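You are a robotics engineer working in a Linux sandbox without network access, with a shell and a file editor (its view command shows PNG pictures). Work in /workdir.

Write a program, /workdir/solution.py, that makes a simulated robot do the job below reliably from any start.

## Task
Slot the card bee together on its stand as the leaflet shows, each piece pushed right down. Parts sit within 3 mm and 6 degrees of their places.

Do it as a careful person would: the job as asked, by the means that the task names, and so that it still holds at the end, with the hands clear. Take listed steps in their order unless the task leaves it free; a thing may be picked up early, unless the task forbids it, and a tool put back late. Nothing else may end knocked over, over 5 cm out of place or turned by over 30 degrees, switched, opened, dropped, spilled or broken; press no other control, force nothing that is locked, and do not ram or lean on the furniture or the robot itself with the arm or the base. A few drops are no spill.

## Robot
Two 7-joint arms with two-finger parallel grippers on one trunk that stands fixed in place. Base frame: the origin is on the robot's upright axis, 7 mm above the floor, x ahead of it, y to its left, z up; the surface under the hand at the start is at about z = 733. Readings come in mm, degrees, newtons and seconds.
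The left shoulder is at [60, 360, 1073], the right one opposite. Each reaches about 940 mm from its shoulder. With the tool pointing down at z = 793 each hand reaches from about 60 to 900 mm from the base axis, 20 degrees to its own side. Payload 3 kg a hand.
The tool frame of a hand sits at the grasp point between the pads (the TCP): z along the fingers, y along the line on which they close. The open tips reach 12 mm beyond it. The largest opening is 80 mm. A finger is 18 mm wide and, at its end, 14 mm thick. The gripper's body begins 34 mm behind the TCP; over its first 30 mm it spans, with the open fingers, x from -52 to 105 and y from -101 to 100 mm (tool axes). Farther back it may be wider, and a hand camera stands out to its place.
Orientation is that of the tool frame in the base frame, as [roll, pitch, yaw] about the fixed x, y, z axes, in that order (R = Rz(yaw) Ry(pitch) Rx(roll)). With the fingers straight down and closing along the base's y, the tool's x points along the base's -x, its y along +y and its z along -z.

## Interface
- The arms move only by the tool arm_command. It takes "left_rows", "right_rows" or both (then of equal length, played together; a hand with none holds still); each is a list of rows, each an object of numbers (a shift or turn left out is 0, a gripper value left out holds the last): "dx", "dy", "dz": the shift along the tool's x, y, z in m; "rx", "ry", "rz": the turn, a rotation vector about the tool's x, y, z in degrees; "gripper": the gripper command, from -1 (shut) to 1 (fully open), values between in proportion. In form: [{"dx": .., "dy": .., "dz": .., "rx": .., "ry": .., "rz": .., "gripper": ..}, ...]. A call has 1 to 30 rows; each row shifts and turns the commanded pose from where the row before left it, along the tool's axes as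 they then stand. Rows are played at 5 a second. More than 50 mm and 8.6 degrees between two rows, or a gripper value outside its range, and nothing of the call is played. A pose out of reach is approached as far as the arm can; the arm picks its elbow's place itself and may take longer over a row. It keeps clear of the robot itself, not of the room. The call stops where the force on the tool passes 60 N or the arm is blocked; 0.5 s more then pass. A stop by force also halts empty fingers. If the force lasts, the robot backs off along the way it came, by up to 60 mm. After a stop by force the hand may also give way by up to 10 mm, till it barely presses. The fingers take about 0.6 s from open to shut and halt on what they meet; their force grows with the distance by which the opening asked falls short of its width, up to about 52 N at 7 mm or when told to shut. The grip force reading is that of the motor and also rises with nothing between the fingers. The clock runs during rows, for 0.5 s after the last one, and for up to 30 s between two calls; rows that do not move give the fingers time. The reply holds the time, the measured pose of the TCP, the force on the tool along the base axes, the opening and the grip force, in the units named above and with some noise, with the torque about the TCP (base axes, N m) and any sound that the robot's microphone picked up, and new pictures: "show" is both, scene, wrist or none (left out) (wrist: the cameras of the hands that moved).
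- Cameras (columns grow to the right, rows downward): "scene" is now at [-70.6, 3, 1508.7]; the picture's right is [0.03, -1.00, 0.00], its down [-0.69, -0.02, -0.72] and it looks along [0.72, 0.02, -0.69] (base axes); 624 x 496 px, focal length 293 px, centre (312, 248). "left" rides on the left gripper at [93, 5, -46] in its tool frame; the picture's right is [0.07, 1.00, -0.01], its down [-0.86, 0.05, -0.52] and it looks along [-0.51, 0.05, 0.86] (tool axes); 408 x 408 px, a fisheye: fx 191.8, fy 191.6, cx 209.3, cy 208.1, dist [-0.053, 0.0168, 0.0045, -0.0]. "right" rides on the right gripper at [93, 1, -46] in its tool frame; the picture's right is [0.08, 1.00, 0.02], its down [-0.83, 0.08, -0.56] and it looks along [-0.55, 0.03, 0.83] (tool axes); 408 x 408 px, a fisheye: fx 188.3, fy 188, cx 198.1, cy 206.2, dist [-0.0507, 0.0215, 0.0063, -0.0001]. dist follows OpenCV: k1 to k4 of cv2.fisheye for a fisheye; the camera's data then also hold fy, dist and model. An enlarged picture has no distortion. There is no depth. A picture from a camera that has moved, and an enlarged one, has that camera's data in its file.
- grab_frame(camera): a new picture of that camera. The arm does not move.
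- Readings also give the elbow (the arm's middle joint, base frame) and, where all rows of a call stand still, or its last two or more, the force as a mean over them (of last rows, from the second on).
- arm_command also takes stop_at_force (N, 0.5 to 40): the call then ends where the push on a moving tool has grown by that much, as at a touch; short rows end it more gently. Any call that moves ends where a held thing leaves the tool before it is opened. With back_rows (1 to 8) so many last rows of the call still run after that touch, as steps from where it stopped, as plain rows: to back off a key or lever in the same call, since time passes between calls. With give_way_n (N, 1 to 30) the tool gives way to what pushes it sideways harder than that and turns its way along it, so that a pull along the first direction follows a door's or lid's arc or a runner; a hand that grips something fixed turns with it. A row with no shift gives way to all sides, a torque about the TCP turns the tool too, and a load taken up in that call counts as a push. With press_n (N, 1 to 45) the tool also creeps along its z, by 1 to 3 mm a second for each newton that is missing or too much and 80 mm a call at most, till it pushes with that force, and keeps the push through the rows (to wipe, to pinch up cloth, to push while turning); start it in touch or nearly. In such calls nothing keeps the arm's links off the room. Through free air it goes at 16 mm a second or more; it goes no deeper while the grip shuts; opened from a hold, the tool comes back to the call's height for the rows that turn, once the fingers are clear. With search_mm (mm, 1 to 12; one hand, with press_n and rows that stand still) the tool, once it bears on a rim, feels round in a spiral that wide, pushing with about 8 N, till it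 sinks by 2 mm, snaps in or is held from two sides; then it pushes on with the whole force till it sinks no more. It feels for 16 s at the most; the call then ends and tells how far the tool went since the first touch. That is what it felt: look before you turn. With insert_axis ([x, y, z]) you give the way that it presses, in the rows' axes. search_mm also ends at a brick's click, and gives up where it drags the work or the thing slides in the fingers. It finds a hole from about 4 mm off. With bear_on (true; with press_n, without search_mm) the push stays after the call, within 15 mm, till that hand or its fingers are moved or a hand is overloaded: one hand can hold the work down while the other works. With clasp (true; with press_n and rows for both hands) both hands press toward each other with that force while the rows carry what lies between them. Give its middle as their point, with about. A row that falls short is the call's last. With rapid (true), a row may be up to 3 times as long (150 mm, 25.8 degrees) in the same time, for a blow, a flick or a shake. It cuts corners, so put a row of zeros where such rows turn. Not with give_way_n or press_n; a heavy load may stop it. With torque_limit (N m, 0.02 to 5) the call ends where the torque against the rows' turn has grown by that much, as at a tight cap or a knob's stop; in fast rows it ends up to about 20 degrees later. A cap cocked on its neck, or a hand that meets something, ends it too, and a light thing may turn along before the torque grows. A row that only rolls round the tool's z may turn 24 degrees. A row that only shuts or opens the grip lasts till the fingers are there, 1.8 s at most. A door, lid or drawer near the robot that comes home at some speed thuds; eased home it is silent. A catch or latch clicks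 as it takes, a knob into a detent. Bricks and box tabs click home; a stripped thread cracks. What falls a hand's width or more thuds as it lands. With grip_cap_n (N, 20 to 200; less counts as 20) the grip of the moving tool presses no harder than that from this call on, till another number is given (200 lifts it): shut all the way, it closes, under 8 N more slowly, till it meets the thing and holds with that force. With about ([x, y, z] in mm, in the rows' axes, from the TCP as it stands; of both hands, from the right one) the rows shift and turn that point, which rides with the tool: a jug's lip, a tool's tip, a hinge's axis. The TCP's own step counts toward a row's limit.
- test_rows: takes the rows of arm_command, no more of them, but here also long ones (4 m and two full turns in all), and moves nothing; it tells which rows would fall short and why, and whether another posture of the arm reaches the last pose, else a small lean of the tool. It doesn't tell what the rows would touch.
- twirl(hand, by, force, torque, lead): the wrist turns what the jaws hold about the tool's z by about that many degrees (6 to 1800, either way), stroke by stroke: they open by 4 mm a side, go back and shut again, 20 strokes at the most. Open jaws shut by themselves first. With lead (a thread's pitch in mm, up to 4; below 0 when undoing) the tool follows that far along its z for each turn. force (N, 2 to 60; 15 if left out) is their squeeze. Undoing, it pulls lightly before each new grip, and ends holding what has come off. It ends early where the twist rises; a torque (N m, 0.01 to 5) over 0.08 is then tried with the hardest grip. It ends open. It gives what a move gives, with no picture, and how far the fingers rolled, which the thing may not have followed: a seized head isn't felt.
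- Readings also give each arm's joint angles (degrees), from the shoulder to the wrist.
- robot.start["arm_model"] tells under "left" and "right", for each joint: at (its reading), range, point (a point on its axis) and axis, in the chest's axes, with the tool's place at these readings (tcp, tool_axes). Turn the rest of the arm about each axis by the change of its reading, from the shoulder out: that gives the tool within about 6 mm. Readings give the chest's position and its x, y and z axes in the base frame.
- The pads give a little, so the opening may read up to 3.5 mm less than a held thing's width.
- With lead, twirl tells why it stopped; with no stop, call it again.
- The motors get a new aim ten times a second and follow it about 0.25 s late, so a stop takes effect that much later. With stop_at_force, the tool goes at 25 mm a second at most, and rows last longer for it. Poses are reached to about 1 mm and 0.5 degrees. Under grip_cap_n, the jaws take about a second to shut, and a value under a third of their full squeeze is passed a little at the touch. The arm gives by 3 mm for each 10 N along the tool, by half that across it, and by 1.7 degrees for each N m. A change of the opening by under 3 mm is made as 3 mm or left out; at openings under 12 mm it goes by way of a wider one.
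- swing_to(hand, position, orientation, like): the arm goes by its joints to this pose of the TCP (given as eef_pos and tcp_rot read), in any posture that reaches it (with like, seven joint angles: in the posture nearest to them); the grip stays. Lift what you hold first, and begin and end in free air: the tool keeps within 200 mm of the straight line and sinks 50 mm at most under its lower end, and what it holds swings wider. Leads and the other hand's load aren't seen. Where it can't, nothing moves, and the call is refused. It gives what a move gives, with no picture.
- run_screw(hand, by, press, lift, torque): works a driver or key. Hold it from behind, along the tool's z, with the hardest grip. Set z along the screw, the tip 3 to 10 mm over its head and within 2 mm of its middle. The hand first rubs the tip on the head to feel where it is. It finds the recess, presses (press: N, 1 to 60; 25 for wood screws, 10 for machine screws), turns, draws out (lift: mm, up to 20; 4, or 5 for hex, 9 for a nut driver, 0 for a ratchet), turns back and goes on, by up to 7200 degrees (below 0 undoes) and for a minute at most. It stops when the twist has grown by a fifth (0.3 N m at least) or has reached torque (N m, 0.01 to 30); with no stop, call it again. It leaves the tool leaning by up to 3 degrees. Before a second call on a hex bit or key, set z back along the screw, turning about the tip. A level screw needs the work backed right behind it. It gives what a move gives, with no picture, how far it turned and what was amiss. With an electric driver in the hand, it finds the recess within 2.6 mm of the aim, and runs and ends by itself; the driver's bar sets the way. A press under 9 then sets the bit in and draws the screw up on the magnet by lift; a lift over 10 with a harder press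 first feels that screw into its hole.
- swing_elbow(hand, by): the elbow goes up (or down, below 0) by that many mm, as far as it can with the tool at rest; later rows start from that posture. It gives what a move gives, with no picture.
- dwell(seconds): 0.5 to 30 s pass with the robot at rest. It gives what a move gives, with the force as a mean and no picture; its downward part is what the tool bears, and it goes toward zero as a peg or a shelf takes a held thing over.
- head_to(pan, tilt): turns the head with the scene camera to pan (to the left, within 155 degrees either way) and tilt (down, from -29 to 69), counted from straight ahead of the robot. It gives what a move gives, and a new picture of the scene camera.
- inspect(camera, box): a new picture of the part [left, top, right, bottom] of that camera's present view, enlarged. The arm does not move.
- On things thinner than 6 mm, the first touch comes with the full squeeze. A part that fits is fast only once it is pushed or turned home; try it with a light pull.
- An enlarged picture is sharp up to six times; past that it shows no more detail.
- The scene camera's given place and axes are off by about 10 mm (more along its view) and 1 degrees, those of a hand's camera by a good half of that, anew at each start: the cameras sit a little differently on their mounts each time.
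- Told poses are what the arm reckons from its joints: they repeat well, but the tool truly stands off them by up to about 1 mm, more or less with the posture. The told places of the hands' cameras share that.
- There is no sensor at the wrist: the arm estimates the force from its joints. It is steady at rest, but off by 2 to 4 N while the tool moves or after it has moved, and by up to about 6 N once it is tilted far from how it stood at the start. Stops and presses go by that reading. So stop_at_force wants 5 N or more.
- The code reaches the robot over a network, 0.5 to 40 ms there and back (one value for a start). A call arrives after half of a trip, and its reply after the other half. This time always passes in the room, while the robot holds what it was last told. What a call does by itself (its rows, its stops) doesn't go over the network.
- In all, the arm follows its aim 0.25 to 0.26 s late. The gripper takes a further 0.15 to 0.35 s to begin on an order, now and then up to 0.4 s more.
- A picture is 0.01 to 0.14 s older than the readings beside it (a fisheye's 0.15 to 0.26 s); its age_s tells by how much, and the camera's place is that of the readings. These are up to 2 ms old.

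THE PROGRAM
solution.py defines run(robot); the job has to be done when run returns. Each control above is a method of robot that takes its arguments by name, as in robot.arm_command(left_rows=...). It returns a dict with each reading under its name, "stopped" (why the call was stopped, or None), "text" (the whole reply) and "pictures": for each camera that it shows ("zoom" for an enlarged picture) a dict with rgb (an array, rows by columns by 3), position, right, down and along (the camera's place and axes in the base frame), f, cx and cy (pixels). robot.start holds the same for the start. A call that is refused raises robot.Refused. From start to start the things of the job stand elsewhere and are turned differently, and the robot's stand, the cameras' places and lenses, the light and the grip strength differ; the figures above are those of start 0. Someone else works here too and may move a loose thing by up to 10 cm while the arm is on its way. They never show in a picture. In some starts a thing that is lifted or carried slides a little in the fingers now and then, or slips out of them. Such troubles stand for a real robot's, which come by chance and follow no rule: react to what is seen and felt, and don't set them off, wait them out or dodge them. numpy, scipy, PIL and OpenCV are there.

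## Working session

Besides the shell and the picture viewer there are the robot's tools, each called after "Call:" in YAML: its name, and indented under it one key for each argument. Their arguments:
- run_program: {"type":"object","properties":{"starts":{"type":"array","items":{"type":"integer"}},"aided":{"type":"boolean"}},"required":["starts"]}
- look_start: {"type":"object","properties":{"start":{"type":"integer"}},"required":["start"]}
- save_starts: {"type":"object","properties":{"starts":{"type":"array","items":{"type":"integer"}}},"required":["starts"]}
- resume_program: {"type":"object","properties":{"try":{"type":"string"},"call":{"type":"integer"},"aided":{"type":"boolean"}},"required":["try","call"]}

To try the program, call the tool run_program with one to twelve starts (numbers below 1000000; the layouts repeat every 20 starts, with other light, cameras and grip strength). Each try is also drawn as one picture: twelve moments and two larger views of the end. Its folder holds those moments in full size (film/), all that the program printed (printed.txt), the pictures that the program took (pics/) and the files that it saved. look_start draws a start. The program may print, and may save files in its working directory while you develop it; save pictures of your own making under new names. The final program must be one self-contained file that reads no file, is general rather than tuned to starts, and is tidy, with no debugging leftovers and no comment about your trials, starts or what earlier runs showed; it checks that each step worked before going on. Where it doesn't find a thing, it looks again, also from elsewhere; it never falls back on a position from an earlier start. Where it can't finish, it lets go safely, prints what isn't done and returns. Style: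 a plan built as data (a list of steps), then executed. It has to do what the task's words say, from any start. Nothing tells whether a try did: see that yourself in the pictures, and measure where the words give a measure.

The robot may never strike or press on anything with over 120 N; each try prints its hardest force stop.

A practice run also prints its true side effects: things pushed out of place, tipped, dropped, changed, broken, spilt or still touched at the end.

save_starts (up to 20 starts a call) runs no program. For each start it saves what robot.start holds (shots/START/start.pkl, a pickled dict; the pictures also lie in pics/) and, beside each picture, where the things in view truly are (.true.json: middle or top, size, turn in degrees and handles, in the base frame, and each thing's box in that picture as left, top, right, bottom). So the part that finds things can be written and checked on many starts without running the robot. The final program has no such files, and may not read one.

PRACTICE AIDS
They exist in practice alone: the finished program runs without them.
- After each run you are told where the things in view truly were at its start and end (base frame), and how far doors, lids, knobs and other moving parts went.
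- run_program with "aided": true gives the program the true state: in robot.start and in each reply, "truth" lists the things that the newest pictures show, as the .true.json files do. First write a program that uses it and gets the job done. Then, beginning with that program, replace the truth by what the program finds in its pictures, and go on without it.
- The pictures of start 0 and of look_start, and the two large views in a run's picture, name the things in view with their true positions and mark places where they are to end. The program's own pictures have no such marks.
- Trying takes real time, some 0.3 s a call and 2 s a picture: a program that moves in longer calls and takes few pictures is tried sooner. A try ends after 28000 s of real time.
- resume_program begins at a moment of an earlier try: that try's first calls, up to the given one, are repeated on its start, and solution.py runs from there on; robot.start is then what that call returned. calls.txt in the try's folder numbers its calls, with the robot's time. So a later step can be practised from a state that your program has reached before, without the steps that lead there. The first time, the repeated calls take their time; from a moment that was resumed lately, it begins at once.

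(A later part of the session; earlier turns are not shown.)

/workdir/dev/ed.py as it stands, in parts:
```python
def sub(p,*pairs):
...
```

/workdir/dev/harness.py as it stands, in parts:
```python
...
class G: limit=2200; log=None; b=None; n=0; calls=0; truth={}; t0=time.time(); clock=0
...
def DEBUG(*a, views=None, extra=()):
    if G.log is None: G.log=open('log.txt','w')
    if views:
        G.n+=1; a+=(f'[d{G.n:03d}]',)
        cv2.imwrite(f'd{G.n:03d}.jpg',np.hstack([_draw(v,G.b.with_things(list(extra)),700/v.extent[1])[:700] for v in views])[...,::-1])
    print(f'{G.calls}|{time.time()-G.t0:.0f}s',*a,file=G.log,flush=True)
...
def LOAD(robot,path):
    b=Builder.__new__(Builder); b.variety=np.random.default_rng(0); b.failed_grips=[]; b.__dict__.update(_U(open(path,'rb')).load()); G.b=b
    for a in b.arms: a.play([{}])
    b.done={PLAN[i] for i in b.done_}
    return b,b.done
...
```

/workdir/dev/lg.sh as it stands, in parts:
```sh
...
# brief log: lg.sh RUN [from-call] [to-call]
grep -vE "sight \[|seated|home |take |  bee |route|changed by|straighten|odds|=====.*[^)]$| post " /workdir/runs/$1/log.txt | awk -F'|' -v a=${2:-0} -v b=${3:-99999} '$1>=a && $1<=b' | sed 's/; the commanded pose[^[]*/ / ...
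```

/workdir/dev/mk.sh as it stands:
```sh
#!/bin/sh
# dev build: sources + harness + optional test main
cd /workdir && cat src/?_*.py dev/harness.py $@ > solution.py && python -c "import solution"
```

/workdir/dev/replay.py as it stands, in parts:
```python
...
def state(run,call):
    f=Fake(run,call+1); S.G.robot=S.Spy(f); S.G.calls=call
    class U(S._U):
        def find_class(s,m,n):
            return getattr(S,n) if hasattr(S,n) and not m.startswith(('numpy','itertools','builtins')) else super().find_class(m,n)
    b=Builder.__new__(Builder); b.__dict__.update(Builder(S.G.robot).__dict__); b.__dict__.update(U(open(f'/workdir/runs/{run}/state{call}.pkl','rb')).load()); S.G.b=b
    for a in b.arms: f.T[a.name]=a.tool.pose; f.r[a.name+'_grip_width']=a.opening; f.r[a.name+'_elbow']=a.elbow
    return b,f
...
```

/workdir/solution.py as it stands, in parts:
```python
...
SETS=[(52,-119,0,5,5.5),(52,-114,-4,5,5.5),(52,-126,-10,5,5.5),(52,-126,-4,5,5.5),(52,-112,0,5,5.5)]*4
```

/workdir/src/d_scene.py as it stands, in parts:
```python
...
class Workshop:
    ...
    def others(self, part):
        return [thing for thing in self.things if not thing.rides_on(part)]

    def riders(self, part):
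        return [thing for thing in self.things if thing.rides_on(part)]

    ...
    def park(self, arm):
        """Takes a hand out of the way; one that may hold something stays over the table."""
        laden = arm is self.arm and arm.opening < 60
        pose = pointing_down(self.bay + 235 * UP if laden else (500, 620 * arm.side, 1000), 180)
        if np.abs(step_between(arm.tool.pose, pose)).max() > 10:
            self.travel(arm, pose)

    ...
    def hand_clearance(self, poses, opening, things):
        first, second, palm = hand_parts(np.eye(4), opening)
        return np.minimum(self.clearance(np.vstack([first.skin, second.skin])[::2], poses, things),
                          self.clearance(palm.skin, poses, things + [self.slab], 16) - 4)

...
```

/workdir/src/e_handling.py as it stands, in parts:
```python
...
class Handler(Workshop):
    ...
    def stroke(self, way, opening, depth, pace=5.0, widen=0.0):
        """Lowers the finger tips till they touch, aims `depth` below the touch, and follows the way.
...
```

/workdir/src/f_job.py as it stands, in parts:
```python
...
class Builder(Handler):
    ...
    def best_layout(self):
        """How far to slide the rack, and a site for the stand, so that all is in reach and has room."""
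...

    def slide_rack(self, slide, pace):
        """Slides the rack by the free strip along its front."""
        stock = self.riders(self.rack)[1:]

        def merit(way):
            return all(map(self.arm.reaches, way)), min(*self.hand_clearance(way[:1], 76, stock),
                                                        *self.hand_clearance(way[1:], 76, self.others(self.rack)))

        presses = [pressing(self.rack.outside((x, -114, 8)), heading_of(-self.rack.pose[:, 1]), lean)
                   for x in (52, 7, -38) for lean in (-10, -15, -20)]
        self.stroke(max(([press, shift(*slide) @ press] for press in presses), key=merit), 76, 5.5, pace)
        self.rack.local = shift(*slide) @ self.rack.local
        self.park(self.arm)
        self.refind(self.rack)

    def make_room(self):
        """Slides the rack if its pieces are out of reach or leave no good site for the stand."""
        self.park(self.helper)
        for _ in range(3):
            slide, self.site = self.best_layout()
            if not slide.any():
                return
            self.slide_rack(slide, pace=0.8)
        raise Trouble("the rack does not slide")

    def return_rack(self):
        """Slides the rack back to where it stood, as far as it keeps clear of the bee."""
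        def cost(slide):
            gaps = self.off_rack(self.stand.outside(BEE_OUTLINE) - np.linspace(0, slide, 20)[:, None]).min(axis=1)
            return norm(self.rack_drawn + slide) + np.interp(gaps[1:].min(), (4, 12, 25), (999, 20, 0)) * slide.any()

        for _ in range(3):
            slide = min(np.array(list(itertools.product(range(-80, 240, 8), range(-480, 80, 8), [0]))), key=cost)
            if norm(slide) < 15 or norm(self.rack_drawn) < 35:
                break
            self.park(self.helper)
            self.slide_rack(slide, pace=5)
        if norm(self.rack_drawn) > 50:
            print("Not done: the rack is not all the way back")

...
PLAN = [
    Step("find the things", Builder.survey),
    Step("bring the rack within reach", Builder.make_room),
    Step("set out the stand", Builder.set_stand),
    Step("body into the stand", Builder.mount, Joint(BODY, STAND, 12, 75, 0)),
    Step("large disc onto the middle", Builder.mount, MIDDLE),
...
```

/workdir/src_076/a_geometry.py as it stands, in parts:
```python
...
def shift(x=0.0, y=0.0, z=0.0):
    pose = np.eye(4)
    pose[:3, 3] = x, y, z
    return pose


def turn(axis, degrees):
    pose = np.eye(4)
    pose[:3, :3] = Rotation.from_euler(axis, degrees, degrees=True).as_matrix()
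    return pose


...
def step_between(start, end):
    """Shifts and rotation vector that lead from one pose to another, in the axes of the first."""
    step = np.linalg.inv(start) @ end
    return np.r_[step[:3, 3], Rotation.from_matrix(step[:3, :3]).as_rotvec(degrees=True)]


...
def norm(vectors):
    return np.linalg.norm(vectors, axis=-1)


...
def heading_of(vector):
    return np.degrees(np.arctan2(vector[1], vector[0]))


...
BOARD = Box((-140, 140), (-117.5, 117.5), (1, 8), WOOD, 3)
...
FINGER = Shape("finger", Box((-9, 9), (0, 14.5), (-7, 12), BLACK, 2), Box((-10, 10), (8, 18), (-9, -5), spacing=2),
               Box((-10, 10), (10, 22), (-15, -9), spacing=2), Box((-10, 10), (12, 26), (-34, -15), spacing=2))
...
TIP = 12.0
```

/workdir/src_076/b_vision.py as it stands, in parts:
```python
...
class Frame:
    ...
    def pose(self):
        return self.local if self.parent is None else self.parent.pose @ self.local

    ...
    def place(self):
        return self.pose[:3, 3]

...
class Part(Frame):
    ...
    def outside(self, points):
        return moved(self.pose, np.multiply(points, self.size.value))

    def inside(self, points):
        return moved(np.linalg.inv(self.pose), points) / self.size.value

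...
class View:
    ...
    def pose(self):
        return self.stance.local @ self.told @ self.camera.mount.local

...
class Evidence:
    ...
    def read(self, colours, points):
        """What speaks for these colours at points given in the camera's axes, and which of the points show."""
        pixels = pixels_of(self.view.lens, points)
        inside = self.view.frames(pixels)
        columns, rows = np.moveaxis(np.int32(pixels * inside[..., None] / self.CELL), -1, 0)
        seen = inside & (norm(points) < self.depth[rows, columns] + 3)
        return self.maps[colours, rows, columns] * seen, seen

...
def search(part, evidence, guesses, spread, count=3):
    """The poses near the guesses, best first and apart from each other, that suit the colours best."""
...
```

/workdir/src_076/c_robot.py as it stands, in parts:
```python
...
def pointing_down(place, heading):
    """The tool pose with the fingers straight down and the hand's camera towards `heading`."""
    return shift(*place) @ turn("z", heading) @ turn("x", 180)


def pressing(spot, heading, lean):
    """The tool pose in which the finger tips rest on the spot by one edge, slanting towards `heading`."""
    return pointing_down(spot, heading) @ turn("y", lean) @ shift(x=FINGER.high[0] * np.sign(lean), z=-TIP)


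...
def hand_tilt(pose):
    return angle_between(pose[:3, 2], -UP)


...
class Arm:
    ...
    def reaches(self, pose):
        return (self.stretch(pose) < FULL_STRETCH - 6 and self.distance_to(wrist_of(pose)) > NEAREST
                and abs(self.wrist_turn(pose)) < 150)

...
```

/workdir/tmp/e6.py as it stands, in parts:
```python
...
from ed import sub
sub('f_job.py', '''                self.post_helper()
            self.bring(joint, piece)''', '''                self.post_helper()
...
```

```bash
cd /workdir && python - <<'E'
import sys; sys.path.insert(0,'dev')
from ed import sub
sub('f_job.py',
('    def slide_rack(self, slide, pace):','        self.rack.local = shift(*slide) @ self.rack.local'),
'''    def slide_rack(self, slide, pace):
        """Slides the rack with the flat ends of both fingers pressed on its front edge."""
        stock = self.riders(self.rack)[1:]

        def merit(way):
            return all(map(self.arm.reaches, way)), min(8, *self.hand_clearance(way[:1], 76, stock),
                                                        *self.hand_clearance(way[1:], 76, self.others(self.rack)))

        spots = self.rack.outside([(x, BOARD.low[1], BOARD.high[2]) for x in (52, 7, -38)])
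        presses = [pointing_down(spot, heading_of(-self.rack.pose[:, 1])) @ turn("y", lean) @ shift(z=-TIP)
                   for lean in (0, -5, -10, -15, -20) for spot in spots]
        self.stroke(max(([press, shift(*slide) @ press] for press in presses), key=merit), 76, 5.5, pace)
''')
E
cat > /tmp/x.py <<'E'
del PLAN[2:]
E
sh dev/mk.sh /tmp/x.py && echo built
```

```text
built
```

Call:
run_program:
  starts: [908,919]

```text
start 908: the program ran to its end; ended at 490 s after 175 calls; force stops 0; side effects: none; picture: runs/083_start908/film.png
truly, at the start (base frame, mm): bee stand middle [627.0, -340.0, 749.0], turned -56.0 degrees; card bee body middle [716.0, -77.0, 783.0], turned -103.0 degrees; small black card disc middle [594.0, 42.0, 765.0], turned 77.0 degrees; yellow card disc middle [572.0, -29.0, 771.0], turned 74.0 degrees; large black card disc middle [592.0, 6.0, 775.0], turned 77.0 degrees; yellow card disc middle [557.0, -110.0, 771.0], turned 85.0 degrees; small black card disc middle [565.0, -81.0, 765.0], turned 77.0 degrees; card wing middle [677.0, 3.0, 780.0], turned -103.0 degrees; card wing middle [659.0, -74.0, 780.0], turned -103.0 degrees; card feeler piece middle [611.0, -176.0, 771.0], turned 77.0 degrees; bee parts rack middle [627.0, -67.0, 746.0], turned -103.0 degrees; bee leaflet middle [875.0, -352.0, 867.0], turned -95.0 degrees
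truly, at the end (base frame, mm): bee stand middle [627.0, -340.0, 749.0], turned -56.0 degrees; card bee body middle [715.0, -32.0, 783.0], turned -110.0 degrees; small black card disc middle [608.0, 100.0, 765.0], turned 70.0 degrees; yellow card disc middle [578.0, 33.0, 771.0], turned 67.0 degrees; large black card disc middle [602.0, 65.0, 775.0], turned 70.0 degrees; yellow card disc middle [554.0, -47.0, 771.0], turned 79.0 degrees; small black card disc middle [565.0, -18.0, 765.0], turned 70.0 degrees; card wing middle [686.0, 52.0, 780.0], turned -110.0 degrees; card wing middle [659.0, -22.0, 780.0], turned -110.0 degrees; card feeler piece middle [600.0, -118.0, 771.0], turned 70.0 degrees
bring the rack within reach: the rack does not slide

start 919: the program ran to its end; ended at 175 s after 73 calls; force stops 0; side effects: none; picture: runs/083_start919/film.png
truly, at the start (base frame, mm): bee stand middle [722.0, -170.0, 755.0], turned -117.0 degrees; card bee body middle [790.0, 119.0, 792.0], turned -92.0 degrees; small black card disc middle [636.0, 220.0, 772.0], turned 88.0 degrees; yellow card disc middle [632.0, 129.0, 779.0], turned 88.0 degrees; large black card disc middle [636.0, 184.0, 783.0], turned 85.0 degrees; yellow card disc middle [628.0, 39.0, 779.0], turned 88.0 degrees; small black card disc middle [630.0, 84.0, 772.0], turned 88.0 degrees; card wing middle [733.0, 196.0, 789.0], turned -92.0 degrees; card wing middle [729.0, 110.0, 789.0], turned -92.0 degrees; card feeler piece middle [699.0, -8.0, 778.0], turned 89.0 degrees; bee parts rack middle [694.0, 112.0, 751.0], turned -92.0 degrees
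truly, at the end (base frame, mm): bee stand middle [722.0, -170.0, 755.0], turned -117.0 degrees; card bee body middle [795.0, 213.0, 792.0], turned -96.0 degrees; small black card disc middle [647.0, 323.0, 772.0], turned 84.0 degrees; yellow card disc middle [638.0, 232.0, 779.0], turned 84.0 degrees; large black card disc middle [645.0, 286.0, 783.0], turned 82.0 degrees; yellow card disc middle [629.0, 142.0, 779.0], turned 84.0 degrees; small black card disc middle [634.0, 187.0, 772.0], turned 84.0 degrees; card wing middle [742.0, 293.0, 789.0], turned -96.0 degrees; card wing middle [734.0, 208.0, 789.0], turned -96.0 degrees; card feeler piece middle [697.0, 91.0, 778.0], turned 85.0 degrees
```

```bash
cd /workdir && for r in 083_start908 083_start919; do grep -E "stroke|refind|TROUBLE|!" runs/$r/log.txt | sed 's/left joints allow[^s]*s z of: \[[^]]*\]//; s/; the commanded pose[^[]*/ /' | cut -c1-220; echo; done; grep -hE "stroke left.* 76 |refind rack" runs/065_start9*/log.txt | cut -c1-160 | head
```

```text
44|74s   ! arm_command {'stop_at_force': 6}  stopped in row 15 (left hand): the force on the tool changed by as much as was asked [410.3, 59.8, 746.4] [-1.9, -1.6, 0.6] 79.7
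51|87s   ! arm_command {'stop_at_force': 6}  stopped in row 17 (left hand): the force on the tool changed by as much as was asked [507.4, -87.5, 753.7] [-1.3, 1.4, -0.3] 75.6
59|159s stroke left [507.2 -87.9 754.3] 167 15 76 -0.6 [ 0.3 -0.8 -0.4] [-3.2  0.7 -0.3]
74|178s refind rack [626.6 -60.6 735.3] [0.86, 0.82, 0.83, 0.85, 0.8, 0.89, 0.9, 0.92, 0.95, 0.88] [d002]
78|189s   ! arm_command {'stop_at_force': 6}  stopped in row 19 (left hand): the force on the tool changed by as much as was asked [505.9, -80.4, 753.5] [-1.1, -0.1, -0.3] 75.6
86|271s stroke left [506.3 -80.4 754.3] 166 15 76 -0.8 [-0.2 -0.1 -0.5] [-0.2 -0.1 -1.4]
101|291s refind rack [627.8 -39.5 735.3] [0.85, 0.79, 0.83, 0.88, 0.82, 0.85, 0.89, 0.92, 0.88, 0.9] [d003]
105|303s   ! arm_command {'stop_at_force': 6}  stopped in row 19 (left hand): the force on the tool changed by as much as was asked [506.1, -52.9, 753.4] [-3.0, -0.3, -1.3] 75.6
112|390s stroke left [506.7 -53.6 754.3] 163 15 76 -0.9 [ 0.1  0.3 -0.7] [-1.1 -1.1  1.3]
128|409s refind rack [629.  -17.2 735.3] [0.84, 0.8, 0.83, 0.87, 0.81, 0.88, 0.86, 0.95, 0.94, 0.89] [d004]
128|409s TROUBLE the rack does not slide
140|418s refind stand [ 628.1 -340.4  735.3] [0.97] [d005]
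150|430s refind rack [629.1 -16.9 735.3] [0.84, 0.81, 0.83, 0.87, 0.78, 0.88, 0.81, 0.94, 0.91, 0.91] [d006]
155|441s   ! arm_command {'stop_at_force': 6}  stopped in row 18 (left hand): the force on the tool changed by as much as was asked [507.2, -25.1, 753.7] [-2.4, 0.1, -1.8] 75.6
160|497s stroke left [507.4 -25.2 754.3] 161 15 76 -0.6 [-0.1  0.  -0.3] [ 1.  -3.   1.9]
175|516s refind rack [628.2 -11.6 735.3] [0.86, 0.8, 0.81, 0.84, 0.79, 0.86, 0.87, 0.93, 0.92, 0.92] [d007]

44|74s   ! arm_command {'stop_at_force': 6}  stopped in row 14 (left hand): the force on the tool changed by as much as was asked [450.5, 219.4, 751.8] [1.6, 0.7, 1.7] 79.5
51|88s   ! arm_command {'stop_at_force': 6}  stopped in row 19 (left hand): the force on the tool changed by as much as was asked [570.8, 64.2, 759.3] [1.1, -0.9, 2.0] 75.7
58|208s stroke left [570.9  64.6 760.3] 178 15 76 -1.0 [-1.5 -3.5 -4.4] [-1.3 -6.9  9. ]
73|238s refind rack [699.4 210.8 740.7] [0.79, 0.85, 0.84, 0.86, 0.84, 0.89, 0.89, 0.92, 0.91, 0.94] [d002]

54|147s stroke left [518.9 -90.7 757.6] 167 20 76 -1.5 [-1.8 -3.  -5.1] [-2.2 -3.   0.7]
68|168s refind rack [635.5  55.  735.5] [0.76, 0.76, 0.78, 0.83, 0.78, 0.22, 0.36, 0.16, 0.37, 0.04] [d002]
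152|259s refind rack [635.6  55.  735.4] [0.7, 0.78, 0.79, 0.81] [d011]
248|422s refind rack [635.2  55.5 734. ] [0.8, 0.77, 0.82, 0.8, 0.81, 0.77, 0.57, 0.73] [d020]
314|523s refind rack [632.8  53.9 734.7] [0.79, 0.82, 0.78, 0.79, 0.8, 0.74, 0.68, 0.5] [d026]
386|637s refind rack [632.5  53.4 734.9] [0.84, 0.79, 0.77, 0.81, 0.46, 0.75, 0.72, 0.89] [d032]
596|924s refind rack [632.2  53.6 734.9] [0.81, 0.83, 0.78, 0.82, 0.76, 0.74, 0.88] [d046]
646|1042s refind rack [632.3  53.7 734.9] [0.85, 0.83, 0.79, 0.78, 0.74, 0.73, 0.87] [d049]
704|1270s refind rack [632.2  53.  734.9] [0.87, 0.8, 0.8, 0.81, 0.76, 0.74, 0.9] [d053]
886|1485s refind rack [627.8  48.  735.5] [0.82, 0.78, 0.72, 0.8, 0.02, 0.9] [d067]
```

```bash
cd /workdir && sh dev/mk.sh && cat > dev/t_press.py <<'E'
import sys,glob,re
sys.path.insert(0,'/workdir/dev')
from replay import *
np.set_printoptions(precision=1,linewidth=220)
C=[('F',52,-117.5,0,76),('F',52,-117.5,-4,76),('L',-131,-80,0,50),('L',-135,-80,0,50),('L',-139,-80,0,50),('L',-139,-80,-4,50),('L',-135,-88,0,36),('R',135,-88,0,36),('FL',-125,-105,0,24),('FR',125,-102,0,26)]
print(C)
for f in sorted(glob.glob('/workdir/runs/0[4-8]*/log.txt')):
    m=re.search(r'^(\d+)\|\d+s ===== bring the rack',open(f).read(),re.M)
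    run=f.split('/')[3]
    if not m or int(m.group(1))<30: continue
    try: b,_=state(run,int(m.group(1)))
    except Exception as e: continue
    stock=b.riders(b.rack)[1:]; out=[]
    for side,x,y,lean,op in C:
        h=heading_of(b.rack.pose[:,0])+{'F':-90,'L':180,'R':0,'FL':-135,'FR':-45}[side]
        p=pointing_down(b.rack.outside((x,y,8)),h)@turn('y',lean)@shift(z=-TIP)
        out.append(b.hand_clearance([p],op,stock)[0] if b.arm.reaches(p) else np.nan)
    print(run[4:],round(b.size.value,2),b.rack.place[:2].round(),round(heading_of(b.rack.pose[:,0])),np.array(out))
E
python dev/t_press.py 2>&1 | tail -62
```

```text
[('F', 52, -117.5, 0, 76), ('F', 52, -117.5, -4, 76), ('L', -131, -80, 0, 50), ('L', -135, -80, 0, 50), ('L', -139, -80, 0, 50), ('L', -139, -80, -4, 50), ('L', -135, -88, 0, 36), ('R', 135, -88, 0, 36), ('FL', -125, -105, 0, 24), ('FR', 125, -102, 0, 26)]
start500 0.94 [679. 111.] -74 [-2.3 -1.4 -3.9 -0.1  0.6  0.7 -0.1  nan  3.5  6. ]
start502 0.96 [760. 106.] -108 [-1.6  0.3 -4.  -0.2  3.5  3.7 -0.2 -2.2  3.   9.4]
start503 0.96 [641. 206.] -88 [-5.4 -5.1 -1.8 -5.3 -4.8 -3.9 -5.3  nan -3.8  7.2]
start505 0.93 [613. 200.] -76 [-3.7 -2.  -0.1 -0.   0.1  0.3  7.4  nan  4.1  5.5]
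start506 1.0 [747. 145.] -75 [-1.2  2.3 -2.7  1.3  5.3  7.5  1.3  nan -3.4  2.8]
start515 0.99 [685. 103.] -72 [-0.5  2.9 -3.   0.9  4.9  7.6  1.   nan  3.3  3.7]
start517 1.03 [660.  85.] -104 [-1.2  2.4 -2.3  1.8  5.9  9.2  1.8  nan  3.8  1.8]
start518 0.99 [604. 175.] -73 [-1.7  1.7  6.8  7.1  7.2  7.4 10.7  nan  3.1  1.4]
start519 1.01 [693. 112.] -92 [-0.7  2.8 -2.7  1.3  5.4  8.6  1.3  nan -0.6  2.5]
start601 0.98 [699. 132.] -77 [-0.8  2.1 -3.2  0.7  4.4  4.5  0.7  nan  2.8  3.7]
start602 0.96 [759. 107.] -108 [-1.4  1.2 -4.1 -0.2  3.3  3.4 -0.3 -2.1  3.5  9.4]
start604 1.01 [ 714. -109.] -96 [-0.9  2.6 -2.3  1.7  5.8  9.   1.7  nan -1.2  nan]
start607 1.07 [655.   3.] -94 [-2.7  1.5 -1.1  3.2  7.4 10.7  3.2  nan  3.5  1.1]
start608 0.93 [627. -67.] -103 [-4.4 -1.4 -3.4 -1.   0.6  0.9 -1.   nan  4.6  8.2]
start609 0.97 [655.  79.] -98 [-5.3 -4.7 -2.  -5.3 -5.  -3.1 -5.3  nan -3.1  4.2]
start610 0.93 [726. 112.] -83 [-1.7  1.8 -3.4 -0.6  2.4  2.6 -0.6  nan  4.4  8.1]
start615 0.98 [684. 103.] -72 [-0.4  2.9 -2.9  1.   4.9  7.   1.   nan  3.2  3.7]
start618 0.99 [602. 174.] -73 [-1.3  2.3  6.9  6.9  7.   7.  10.9  nan  3.6  1.2]
start619 1.0 [692. 113.] -92 [-0.9  2.6 -2.7  1.3  5.3  8.6  1.3  nan -0.7  2.5]
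start700 0.94 [680. 111.] -74 [-2.2 -1.5 -3.9 -0.1  1.3  1.4 -0.1  nan  3.1  5.1]
start703 0.96 [641. 206.] -88 [-4.7 -4.1 -1.9 -5.2 -5.  -3.8 -5.4  nan -3.2  7.9]
start705 0.93 [612. 200.] -76 [-3.6 -1.9 -0.6 -0.5 -0.4 -0.2  6.9  nan  4.   5.6]
start706 1.0 [748. 145.] -75 [-1.6  1.9 -2.7  1.3  5.3  7.7  1.3  nan -3.3  2. ]
start711 0.97 [642.  73.] -99 [-1.3  1.1  3.9  4.   4.   4.  11.5  nan  2.8  9.4]
start712 1.05 [694.  32.] -99 [-2.2  1.3  3.5  7.7 11.1 12.   7.7  nan -0.1 -1.4]
start713 0.93 [615. 103.] -70 [-4.8 -1.5 -3.9 -0.2  1.4  1.7 -0.2  nan  3.8  3.7]
start714 0.96 [714.  57.] -84 [-1.4  0.4 -3.6  0.3  4.1  4.4  0.2  nan  3.3  3.9]
start716 0.98 [653. 184.] -78 [-3.4 -2.5 -3.  -5.  -5.3 -2.9 -5.3  nan -2.9  2.1]
start717 1.03 [759.  74.] -104 [-1.   2.6 -4.2 -4.9 -5.3 -5.3 -4.8  nan -3.4  1.8]
start800 0.94 [679. 112.] -74 [-1.9 -0.8 -3.9 -0.2  1.9  2.  -0.2  nan  3.8  5.9]
start802 0.96 [759. 107.] -108 [-1.6  0.3 -3.8  0.   3.6  3.8  0.  -2.2  2.6  9.1]
start804 1.01 [ 714. -110.] -96 [-1.   2.5 -2.6  1.4  5.4  8.7  1.4  nan -0.2  nan]
start806 1.0 [745. 145.] -75 [-0.9  2.6 -2.7  1.3  5.3  8.6  1.3  nan -3.   2.4]
start807 1.07 [655.   3.] -94 [-2.7  1.4 -1.3  3.   7.2 10.5  3.   nan  3.5  1. ]
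start809 0.97 [655.  79.] -99 [-5.2 -4.6 -1.9 -5.5 -4.9 -3.3 -5.4  nan -2.9  3.8]
start811 0.97 [643.  73.] -99 [-1.6  1.3  4.1  4.1  4.2  4.3 11.3  nan  3.2  8.6]
start813 0.94 [616. 103.] -70 [-4.7 -1.6 -3.9 -0.2  0.3  0.3 -0.2  nan  3.6  3.6]
start816 0.99 [654. 184.] -78 [-3.5 -2.8 -3.2 -4.8 -5.5 -2.8 -5.4  nan -3.5  1.7]
start819 1.0 [693. 112.] -92 [-0.4  3.2 -2.8  1.2  5.2  8.5  1.2  nan -0.3  2.6]
start908 0.93 [627. -66.] -103 [-4.3 -1.7 -4.2 -1.  -0.7 -0.5 -1.   nan  3.9  7.8]
start919 1.01 [694. 112.] -92 [-1.2  2.2 -2.4  1.6  5.7  8.9  1.6  nan -1.1  2.2]
start1006 1.0 [748. 146.] -75 [-1.1  2.3 -2.6  1.4  5.4  7.7  1.4  nan -3.3  2.4]
start908 0.93 [627. -66.] -103 [-4.3 -2.  -3.8 -1.1 -0.2 -0.  -1.1  nan  4.   7.4]
start919 1.0 [694. 112.] -92 [-1.2  2.4 -2.4  1.6  5.6  8.8  1.6  nan -1.   2.3]
```

```bash
cd /workdir && python - <<'E'
import sys; sys.path.insert(0,'dev')
from ed import sub
sub('f_job.py',
('    def slide_rack(self, slide, pace):','        self.rack.local = shift(*slide) @ self.rack.local'),
'''    def presses_on_rack(self):
        """Tool poses and openings that set both finger tips flat on the rack, across one of its front corners."""
        for side, along, back in itertools.product((-1, 1), range(0, 90, 8), range(0, 90, 8)):
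            corner = (BOARD.high - (3, 3, 0)) * (side, -1, 1)
            first, second = self.rack.outside([corner - (side * along, 0, 0), corner + (0, back, 0)])
            opening = norm(second - first) - FINGER.high[1]
            if 12 < opening < 78:
                heading = heading_of(second - first) - 90 * side
                yield pressing((first + second) / 2, heading, 0), opening

    def slide_rack(self, slide, pace):
        """Slides the rack by pressing on it, with the fingers as far apart as there is room for."""
        stock = self.riders(self.rack)[1:]

        def merit(way, opening):
            room = min(*self.hand_clearance(way[:1], opening, stock),
                       *self.hand_clearance(way, opening, self.others(self.rack)))
            return all(map(self.arm.reaches, way)), min(room, 0.5), opening

        options = [([press, shift(*slide) @ press], opening) for press, opening in self.presses_on_rack()]
        way, opening = max(options, key=lambda option: merit(*option))
        DEBUG('slide', slide, self.rack.inside(way[0][:3, 3]), merit(way, opening))
        self.stroke(way, opening, 5.5, pace)
''')
E
sh dev/mk.sh && cat > dev/t_press.py <<'E'
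import sys,glob,re
sys.path.insert(0,'/workdir/dev')
from replay import *
np.set_printoptions(precision=1,linewidth=220)
seen=set()
for f in sorted(glob.glob('/workdir/runs/0[4-8]*/log.txt'))[::-1]:
    m=re.search(r'^(\d+)\|\d+s ===== bring the rack',open(f).read(),re.M)
    run=f.split('/')[3]; n=int(run.split('start')[1])%20
    if not m or int(m.group(1))<30 or n in seen: continue
    try: b,_=state(run,int(m.group(1)))
    except Exception as e: continue
    seen.add(n)
    if b.rack_home is None: b.rack_home=b.rack.local[:3,3]
    slide,_=b.best_layout()
    stock=b.riders(b.rack)[1:]; out=[]
    O=[(p,o,b.hand_clearance([p],o,stock)[0],b.hand_clearance([p,shift(*slide)@p],o,b.others(b.rack)).min(),b.arm.reaches(p) and b.arm.reaches(shift(*slide)@p)) for p,o in b.presses_on_rack()]
    for side in (-1,1):
        p,o,c,c2,r=max((x for x in O if b.rack.inside(x[0][:3,3])[0]*side>0),key=lambda x:(x[4],min(x[2],x[3],0.5),x[1]))
        out.append(f'{b.rack.inside(p[:3,3])[:2].round()} op {o:.0f} c {c:.1f} {c2:.0f} {r}')
    print(run[4:],slide,*out,sep=' | ')
E
python dev/t_press.py 2>&1 | tail -22
```

```text
start919 | [  0 120   0] | [-137.  -74.] op 54 c 3.1 12 True | [117. -78.] op 57 c 0.8 12 True
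start908 | [  0 160   0] | [-137.  -82.] op 33 c 0.7 12 True | [113. -79.] op 54 c 1.2 12 True
start1006 | [-40 180   0] | [-137.  -74.] op 54 c 2.1 12 True | [117. -78.] op 57 c 0.8 12 True
start816 | [0 0 0] | [-125.  -99.] op 13 c -2.9 12 True | [125. -94.] op 20 c 1.7 12 True
start813 | [0 0 0] | [-137.  -82.] op 34 c 1.7 12 True | [121. -99.] op 16 c -1.1 12 True
start811 | [0 0 0] | [-137.  -78.] op 44 c 2.7 12 True | [109. -78.] op 62 c 0.8 12 True
start809 | [0 0 0] | [-109.  -82.] op 56 c -3.0 12 True | [117. -78.] op 54 c 0.5 12 True
start807 | [  0 160   0] | [-137.  -70.] op 68 c 5.1 12 True | [129. -99.] op 12 c 0.6 12 True
start804 | [-40 280   0] | [-137.  -71.] op 63 c 0.6 12 True | [ 117. -102.] op 21 c 0.6 12 True
start802 | [-60 140   0] | [-137.  -78.] op 43 c 1.9 12 True | [109. -71.] op 74 c 2.4 12 True
start800 | [0 0 0] | [-137.  -83.] op 34 c 1.7 12 True | [117. -86.] op 39 c 2.4 12 True
start717 | [-60 160   0] | [-113. -107.] op 26 c -2.2 12 True | [129. -91.] op 26 c 1.4 12 True
start714 | [  0 180   0] | [-137.  -78.] op 43 c 2.2 12 True | [117. -82.] op 46 c 1.2 12 True
start712 | [-20 140   0] | [-137.  -70.] op 67 c 4.7 12 True | [121. -78.] op 57 c -1.2 12 True
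start705 | [0 0 0] | [-137.  -83.] op 33 c 1.9 12 True | [ 101. -115.] op 41 c 0.6 12 True
start703 | [0 0 0] | [-117. -106.] op 15 c -2.6 12 True | [109. -78.] op 62 c 1.0 12 True
start618 | [0 0 0] | [-137.  -75.] op 53 c 1.5 12 True | [121. -94.] op 25 c 0.8 12 True
start615 | [-40 160   0] | [-137.  -74.] op 53 c 1.2 12 True | [117. -90.] op 35 c 2.5 12 True
start610 | [-20 100   0] | [-137.  -78.] op 41 c 0.9 12 True | [113. -83.] op 49 c 2.6 12 True
start601 | [0 0 0] | [-137.  -78.] op 44 c 2.7 12 True | [117. -82.] op 48 c 2.4 12 True
```

```bash
cd /workdir && ls runs/083_start908/*.pkl | head -3; grep "=====" runs/083_start908/log.txt | head -3; cat > dev/x_corner.py <<'E'
def MAIN(robot):
    b,done=LOAD(robot,STATE)
    G.limit=1500
    b.park(b.helper)
    home=b.rack.place.copy()
    every=b.presses_on_rack
    for side,most,pace in SETS:
        b.presses_on_rack=lambda: [(p,o) for p,o in every() if b.rack.inside(p[:3,3])[0]*side>0 and o<most]
        for goal in (home+SLIDE,home):
            slide=goal-b.rack.place; slide[2]=0
            guess=shift(*slide)@b.rack.pose
            DEBUG('SET',side,most,pace,slide)
            b.slide_rack(slide,pace)
            DEBUG('GOT',step_between(guess,b.rack.pose)[[0,1,5]],len(b.things))
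    del b.presses_on_rack
E
(cat dev/x_corner.py; echo "STATE='/workdir/runs/083_start908/state44.pkl'; SLIDE=(-30,160,0); SETS=[(-1,80,2),(1,80,2),(1,26,2),(-1,20,2),(-1,80,5),(1,80,5)]") > /tmp/x.py; sh dev/mk.sh /tmp/x.py && echo built
```

```text
runs/083_start908/start.pkl
runs/083_start908/state0.pkl
runs/083_start908/state128.pkl
0|0s ===== find the things 
44|75s ===== bring the rack within reach 
128|409s ===== bring the rack within reach (recover)
built
```

Call:
resume_program:
  try: "083_start908"
  call: 44

```text
start 908: the program ran to its end; ended at 892 s after 287 calls; force stops 0; side effects: none; picture: runs/084_start908/film.png
truly, at the start (base frame, mm): bee stand middle [627.0, -340.0, 749.0], turned -56.0 degrees; card bee body middle [716.0, -77.0, 783.0], turned -103.0 degrees; small black card disc middle [594.0, 42.0, 765.0], turned 77.0 degrees; yellow card disc middle [572.0, -29.0, 771.0], turned 74.0 degrees; large black card disc middle [592.0, 6.0, 775.0], turned 77.0 degrees; yellow card disc middle [557.0, -110.0, 771.0], turned 85.0 degrees; small black card disc middle [565.0, -81.0, 765.0], turned 77.0 degrees; card wing middle [677.0, 3.0, 780.0], turned -103.0 degrees; card wing middle [659.0, -74.0, 780.0], turned -103.0 degrees; card feeler piece middle [611.0, -176.0, 771.0], turned 77.0 degrees; bee parts rack middle [627.0, -67.0, 746.0], turned -103.0 degrees; bee leaflet middle [875.0, -352.0, 867.0], turned -95.0 degrees
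truly, at the end (base frame, mm): bee stand middle [627.0, -340.0, 749.0], turned -56.0 degrees; card bee body middle [707.0, -102.0, 783.0], turned -124.0 degrees; small black card disc middle [635.0, 52.0, 765.0], turned 56.0 degrees; yellow card disc middle [603.0, 14.0, 753.0], turned 56.0 degrees; large black card disc middle [624.0, 28.0, 770.0], turned 47.0 degrees; yellow card disc middle [555.0, -62.0, 767.0], turned 56.0 degrees; small black card disc middle [565.0, -50.0, 765.0], turned 56.0 degrees; card wing middle [699.0, -13.0, 780.0], turned -124.0 degrees; card wing middle [655.0, -79.0, 780.0], turned -124.0 degrees; card feeler piece middle [574.0, -157.0, 771.0], turned 56.0 degrees
```

```bash
cd /workdir; grep -E "SET|slide|stroke|refind|TROUBLE|GOT|passed its|force': 35" runs/084_start908/log.txt | sed 's/left joints allow[^s]*s z of: \[[^]]*\]//; s/; the commanded pose[^[]*/ /; s/  */ /g; s/\([0-9]\.[0-9][0-9]\)[0-9]*/\1/g' | cut -d' ' -f2- | cut -c1-150
```

```text
SET -1 80 2 [-30. 160. 0.]
slide [-30. 160. 0.] [-137. -82.5 20.9] (True, 0.5, 33.32)
stroke left [581.8 74.6 754.7] 77 0 33 -0.8 [-0.7 1.4 -5.6] [-2.6 -2.9 12.2]
refind rack [597.2 91.7 735.3] [0.83, 0.83, 0.82, 0.84, 0.79, 0.9, 0.87, 0.92, 0.93, 0.91] [d001]
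GOT [ 1.8 0.4 -0.6] 11
SET -1 80 2 [ 30. -158.2 0. ]
slide [ 30. -158.2 0. ] [-137. -82.5 20.9] (True, 0.5, 33.32)
stroke left [553.2 233.2 754.7] 76 0 33 -0.7 [-0.2 0.3 -5.3] [-2.6 3.1 10. ]
refind rack [626. -67.4 735.3] [0.87, 0.82, 0.82, 0.89, 0.78, 0.82, 0.89, 0.86, 0.88, 0.88] [d002]
GOT [ 1.2 -1. -0.2] 11
SET 1 80 2 [-28.7 160.9 0. ]
slide [-28.7 160.9 0. ] [113. -78.5 20.9] (True, 0.5, 54.21)
stroke left [ 530.1 -151.4 754.7] -138 0 54 0.4 [ 2.7 -2.9 -4.2] [ 0.7 -6.4 8.3]
refind rack [605.6 65.6 735.3] [0.81, 0.8, 0.81, 0.85, 0.8, 0.9, 0.31, 0.94, 0.9, 0.05] [d003]
GOT [25.1 14.8 -2.4] 9
SET 1 80 2 [ 21.7 -132.1 0. ]
slide [ 21.7 -132.1 0. ] [ 93. -82.5 20.9] (True, 0.5, 74.86)
stroke left [507.9 4.4 754.7] -160 0 75 -0.9 [-0.2 -1.1 -6. ] [-1.7 0.6 8.1]
refind rack [625.8 -63.9 735.3] [0.8, 0.84, 0.84, 0.87, 0.8, 0.85, 0.92, 0.89] [d004]
GOT [-2.1 -2.2 1.1] 9
SET 1 26 2 [-28.5 157.4 0. ]
slide [-28.5 157.4 0. ] [ 109. -114.5 20.9] (True, 0.5, 25.91)
stroke left [ 496.7 -133.3 754.7] 165 0 26 -0.7 [-2. -1.4 -5.4] [-2.6 -0.3 14.3]
refind rack [607.2 45.8 735.3] [0.79, 0.8, 0.8, 0.85, 0.82, 0.9, 0.9, 0.91] [d005]
GOT [ 43.4 22.2 -19.6] 9
SET 1 26 2 [ 20.1 -112.3 0. ]
slide [ 20.1 -112.3 0. ] [ 109. -114.5 20.9] (True, 0.5, 25.91)
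stroke left [462.4 23.7 754.7] 145 0 26 -0.6 [-0.8 1.9 -5.1] [-2.6 5.6 12.4]
refind rack [626.1 -25.5 735.3] [0.79, 0.8, 0.8, 0.84, 0.81, 0.85, 0.92, 0.92] [d006]
GOT [-32.9 -24.4 12.6] 9
SET -1 20 2 [-28.8 119. 0. ]
slide [-28.8 119. 0. ] [-137. -90.5 20.9] (True, 0.5, 18.49)
stroke left [596.7 123.8 754.7] 68 0 18 -0.7 [-3. 3.4 -5.4] [-1.4 -7.3 8.1]
refind rack [600.4 92.9 735.3] [0.79, 0.79, 0.79, 0.85, 0.82, 0.85, 0.93, 0.88] [d007]
GOT [-0.6 3.1 0.7] 9
SET -1 20 2 [ 26.9 -159.4 0. ]
slide [ 26.9 -159.4 0. ] [-137. -90.5 20.9] (True, 0.5, 18.49)
stroke left [569.3 241.9 754.7] 68 0 18 -0.7 [ 2.5 -0.5 -5.6] [-3.8 6.1 12.6]
refind rack [626.6 -65.2 735.3] [0.81, 0.79, 0.81, 0.87, 0.8, 0.88, 0.93, 0.93] [d008]
GOT [-0.9 -1.1 -0.4] 9
SET -1 80 5 [-29.3 158.7 0. ]
slide [-29.3 158.7 0. ] [-137. -82.5 20.9] (True, 0.5, 33.32)
stroke left [603.3 81.2 754.7] 68 0 33 -0.7 [ 0.2 1.4 -5.4] [-1.2 -2.2 9.5]
refind rack [599.5 94.3 735.3] [0.78, 0.75, 0.77, 0.86, 0.82, 0.88, 0.92, 0.87] [d009]
GOT [-1.6 1.7 0.8] 9
SET -1 80 5 [ 27.8 -160.8 0. ]
slide [ 27.8 -160.8 0. ] [-137. -86.5 20.9] (True, 0.5, 25.91)
stroke left [570.8 241.8 754.7] 69 0 26 -0.9 [ 2. -0.2 -5.6] [-5.4 4. 11.6]
refind rack [625. -66.2 735.3] [0.77, 0.8, 0.83, 0.87, 0.78, 0.29, 0.61, 0.89] [d010]
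GOT [ 0.6 -2.2 -0.9] 7
SET 1 80 5 [-27.8 159.7 0. ]
slide [-27.8 159.7 0. ] [ 93. -82.5 20.9] (True, 0.5, 74.86)
stroke left [ 521.7 -117.3 754.7] -166 0 75 -0.9 [-1.5 -2.8 -4.7] [-1.2 -6.6 7.2]
refind rack [612.1 33.5 735.3] [0.71, 0.74, 0.76, 0.82, 0.85, 0.9] [d011]
GOT [ 50. 36.3 -12.9] 7
SET 1 80 5 [ 15.2 -100. 0. ]
slide [ 15.2 -100. 0. ] [ 93. -82.5 20.9] (True, 0.5, 74.86)
stroke left [499.9 6.9 754.7] -179 0 75 -0.6 [-0.5 1.1 -5.4] [-6. 5.9 13.9]
refind rack [627.7 -60.5 735.3] [0.73, 0.8, 0.82, 0.88, 0.81, 0.91] [d012]
GOT [-5.2 -3.1 1.1] 7
```

```bash
cd /workdir && python - <<'E'
import sys; sys.path.insert(0,'dev')
from ed import sub
sub('f_job.py',
('    def presses_on_rack(self):','        self.rack.local = shift(*slide) @ self.rack.local'),
'''    def presses_on_rack(self):
        """Tool poses and openings for sliding the rack: upright on its left edge, or leaning on its front one."""
        left, front = (heading_of(-self.rack.pose[:, axis]) for axis in (0, 1))
        for opening in (60, 44, 34, 26):
            yield pressing(self.rack.outside((-137, opening / 2 - 106, 8)), left, 0), opening
        for x, lean in itertools.product((52, 7, -38), (-10, -15, -20)):
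            yield pressing(self.rack.outside((x, -114, 8)), front, lean), 76

    def slide_rack(self, slide, pace, upright):
        """Slides the rack by pressing on it. An upright hand does it more smoothly, but needs more room."""
        stock = self.riders(self.rack)[1:]

        def merit(option):
            way, opening = option
            room = min(*self.hand_clearance(way[:1], opening, stock),
                       *self.hand_clearance(way, opening, self.others(self.rack)))
            return all(map(self.arm.reaches, way)), room > 0.5, (hand_tilt(way[0]) < 5) == upright, round(room)

        options = [([press, shift(*slide) @ press], opening) for press, opening in self.presses_on_rack()]
        DEBUG('slide', slide, max(map(merit, options)))
        self.stroke(*max(options, key=merit), 5.5, pace)
''',
'''        for _ in range(3):
            slide, self.site = self.best_layout()
            if not slide.any():
                return
            self.slide_rack(slide, pace=0.8)
''','''        for upright in (True, True, False):
            slide, self.site = self.best_layout()
            if not slide.any():
                return
            self.slide_rack(slide, 2, upright)
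''',
'''        for _ in range(3):
            slide = min(np.array''','''        for upright in (True, True, False, False):
            slide = min(np.array''',
'self.slide_rack(slide, pace=5)','self.slide_rack(slide, 5, upright)')
E
cat > /tmp/x.py <<'E'
del PLAN[2:]
E
sh dev/mk.sh /tmp/x.py && echo built
```

```text
built
```

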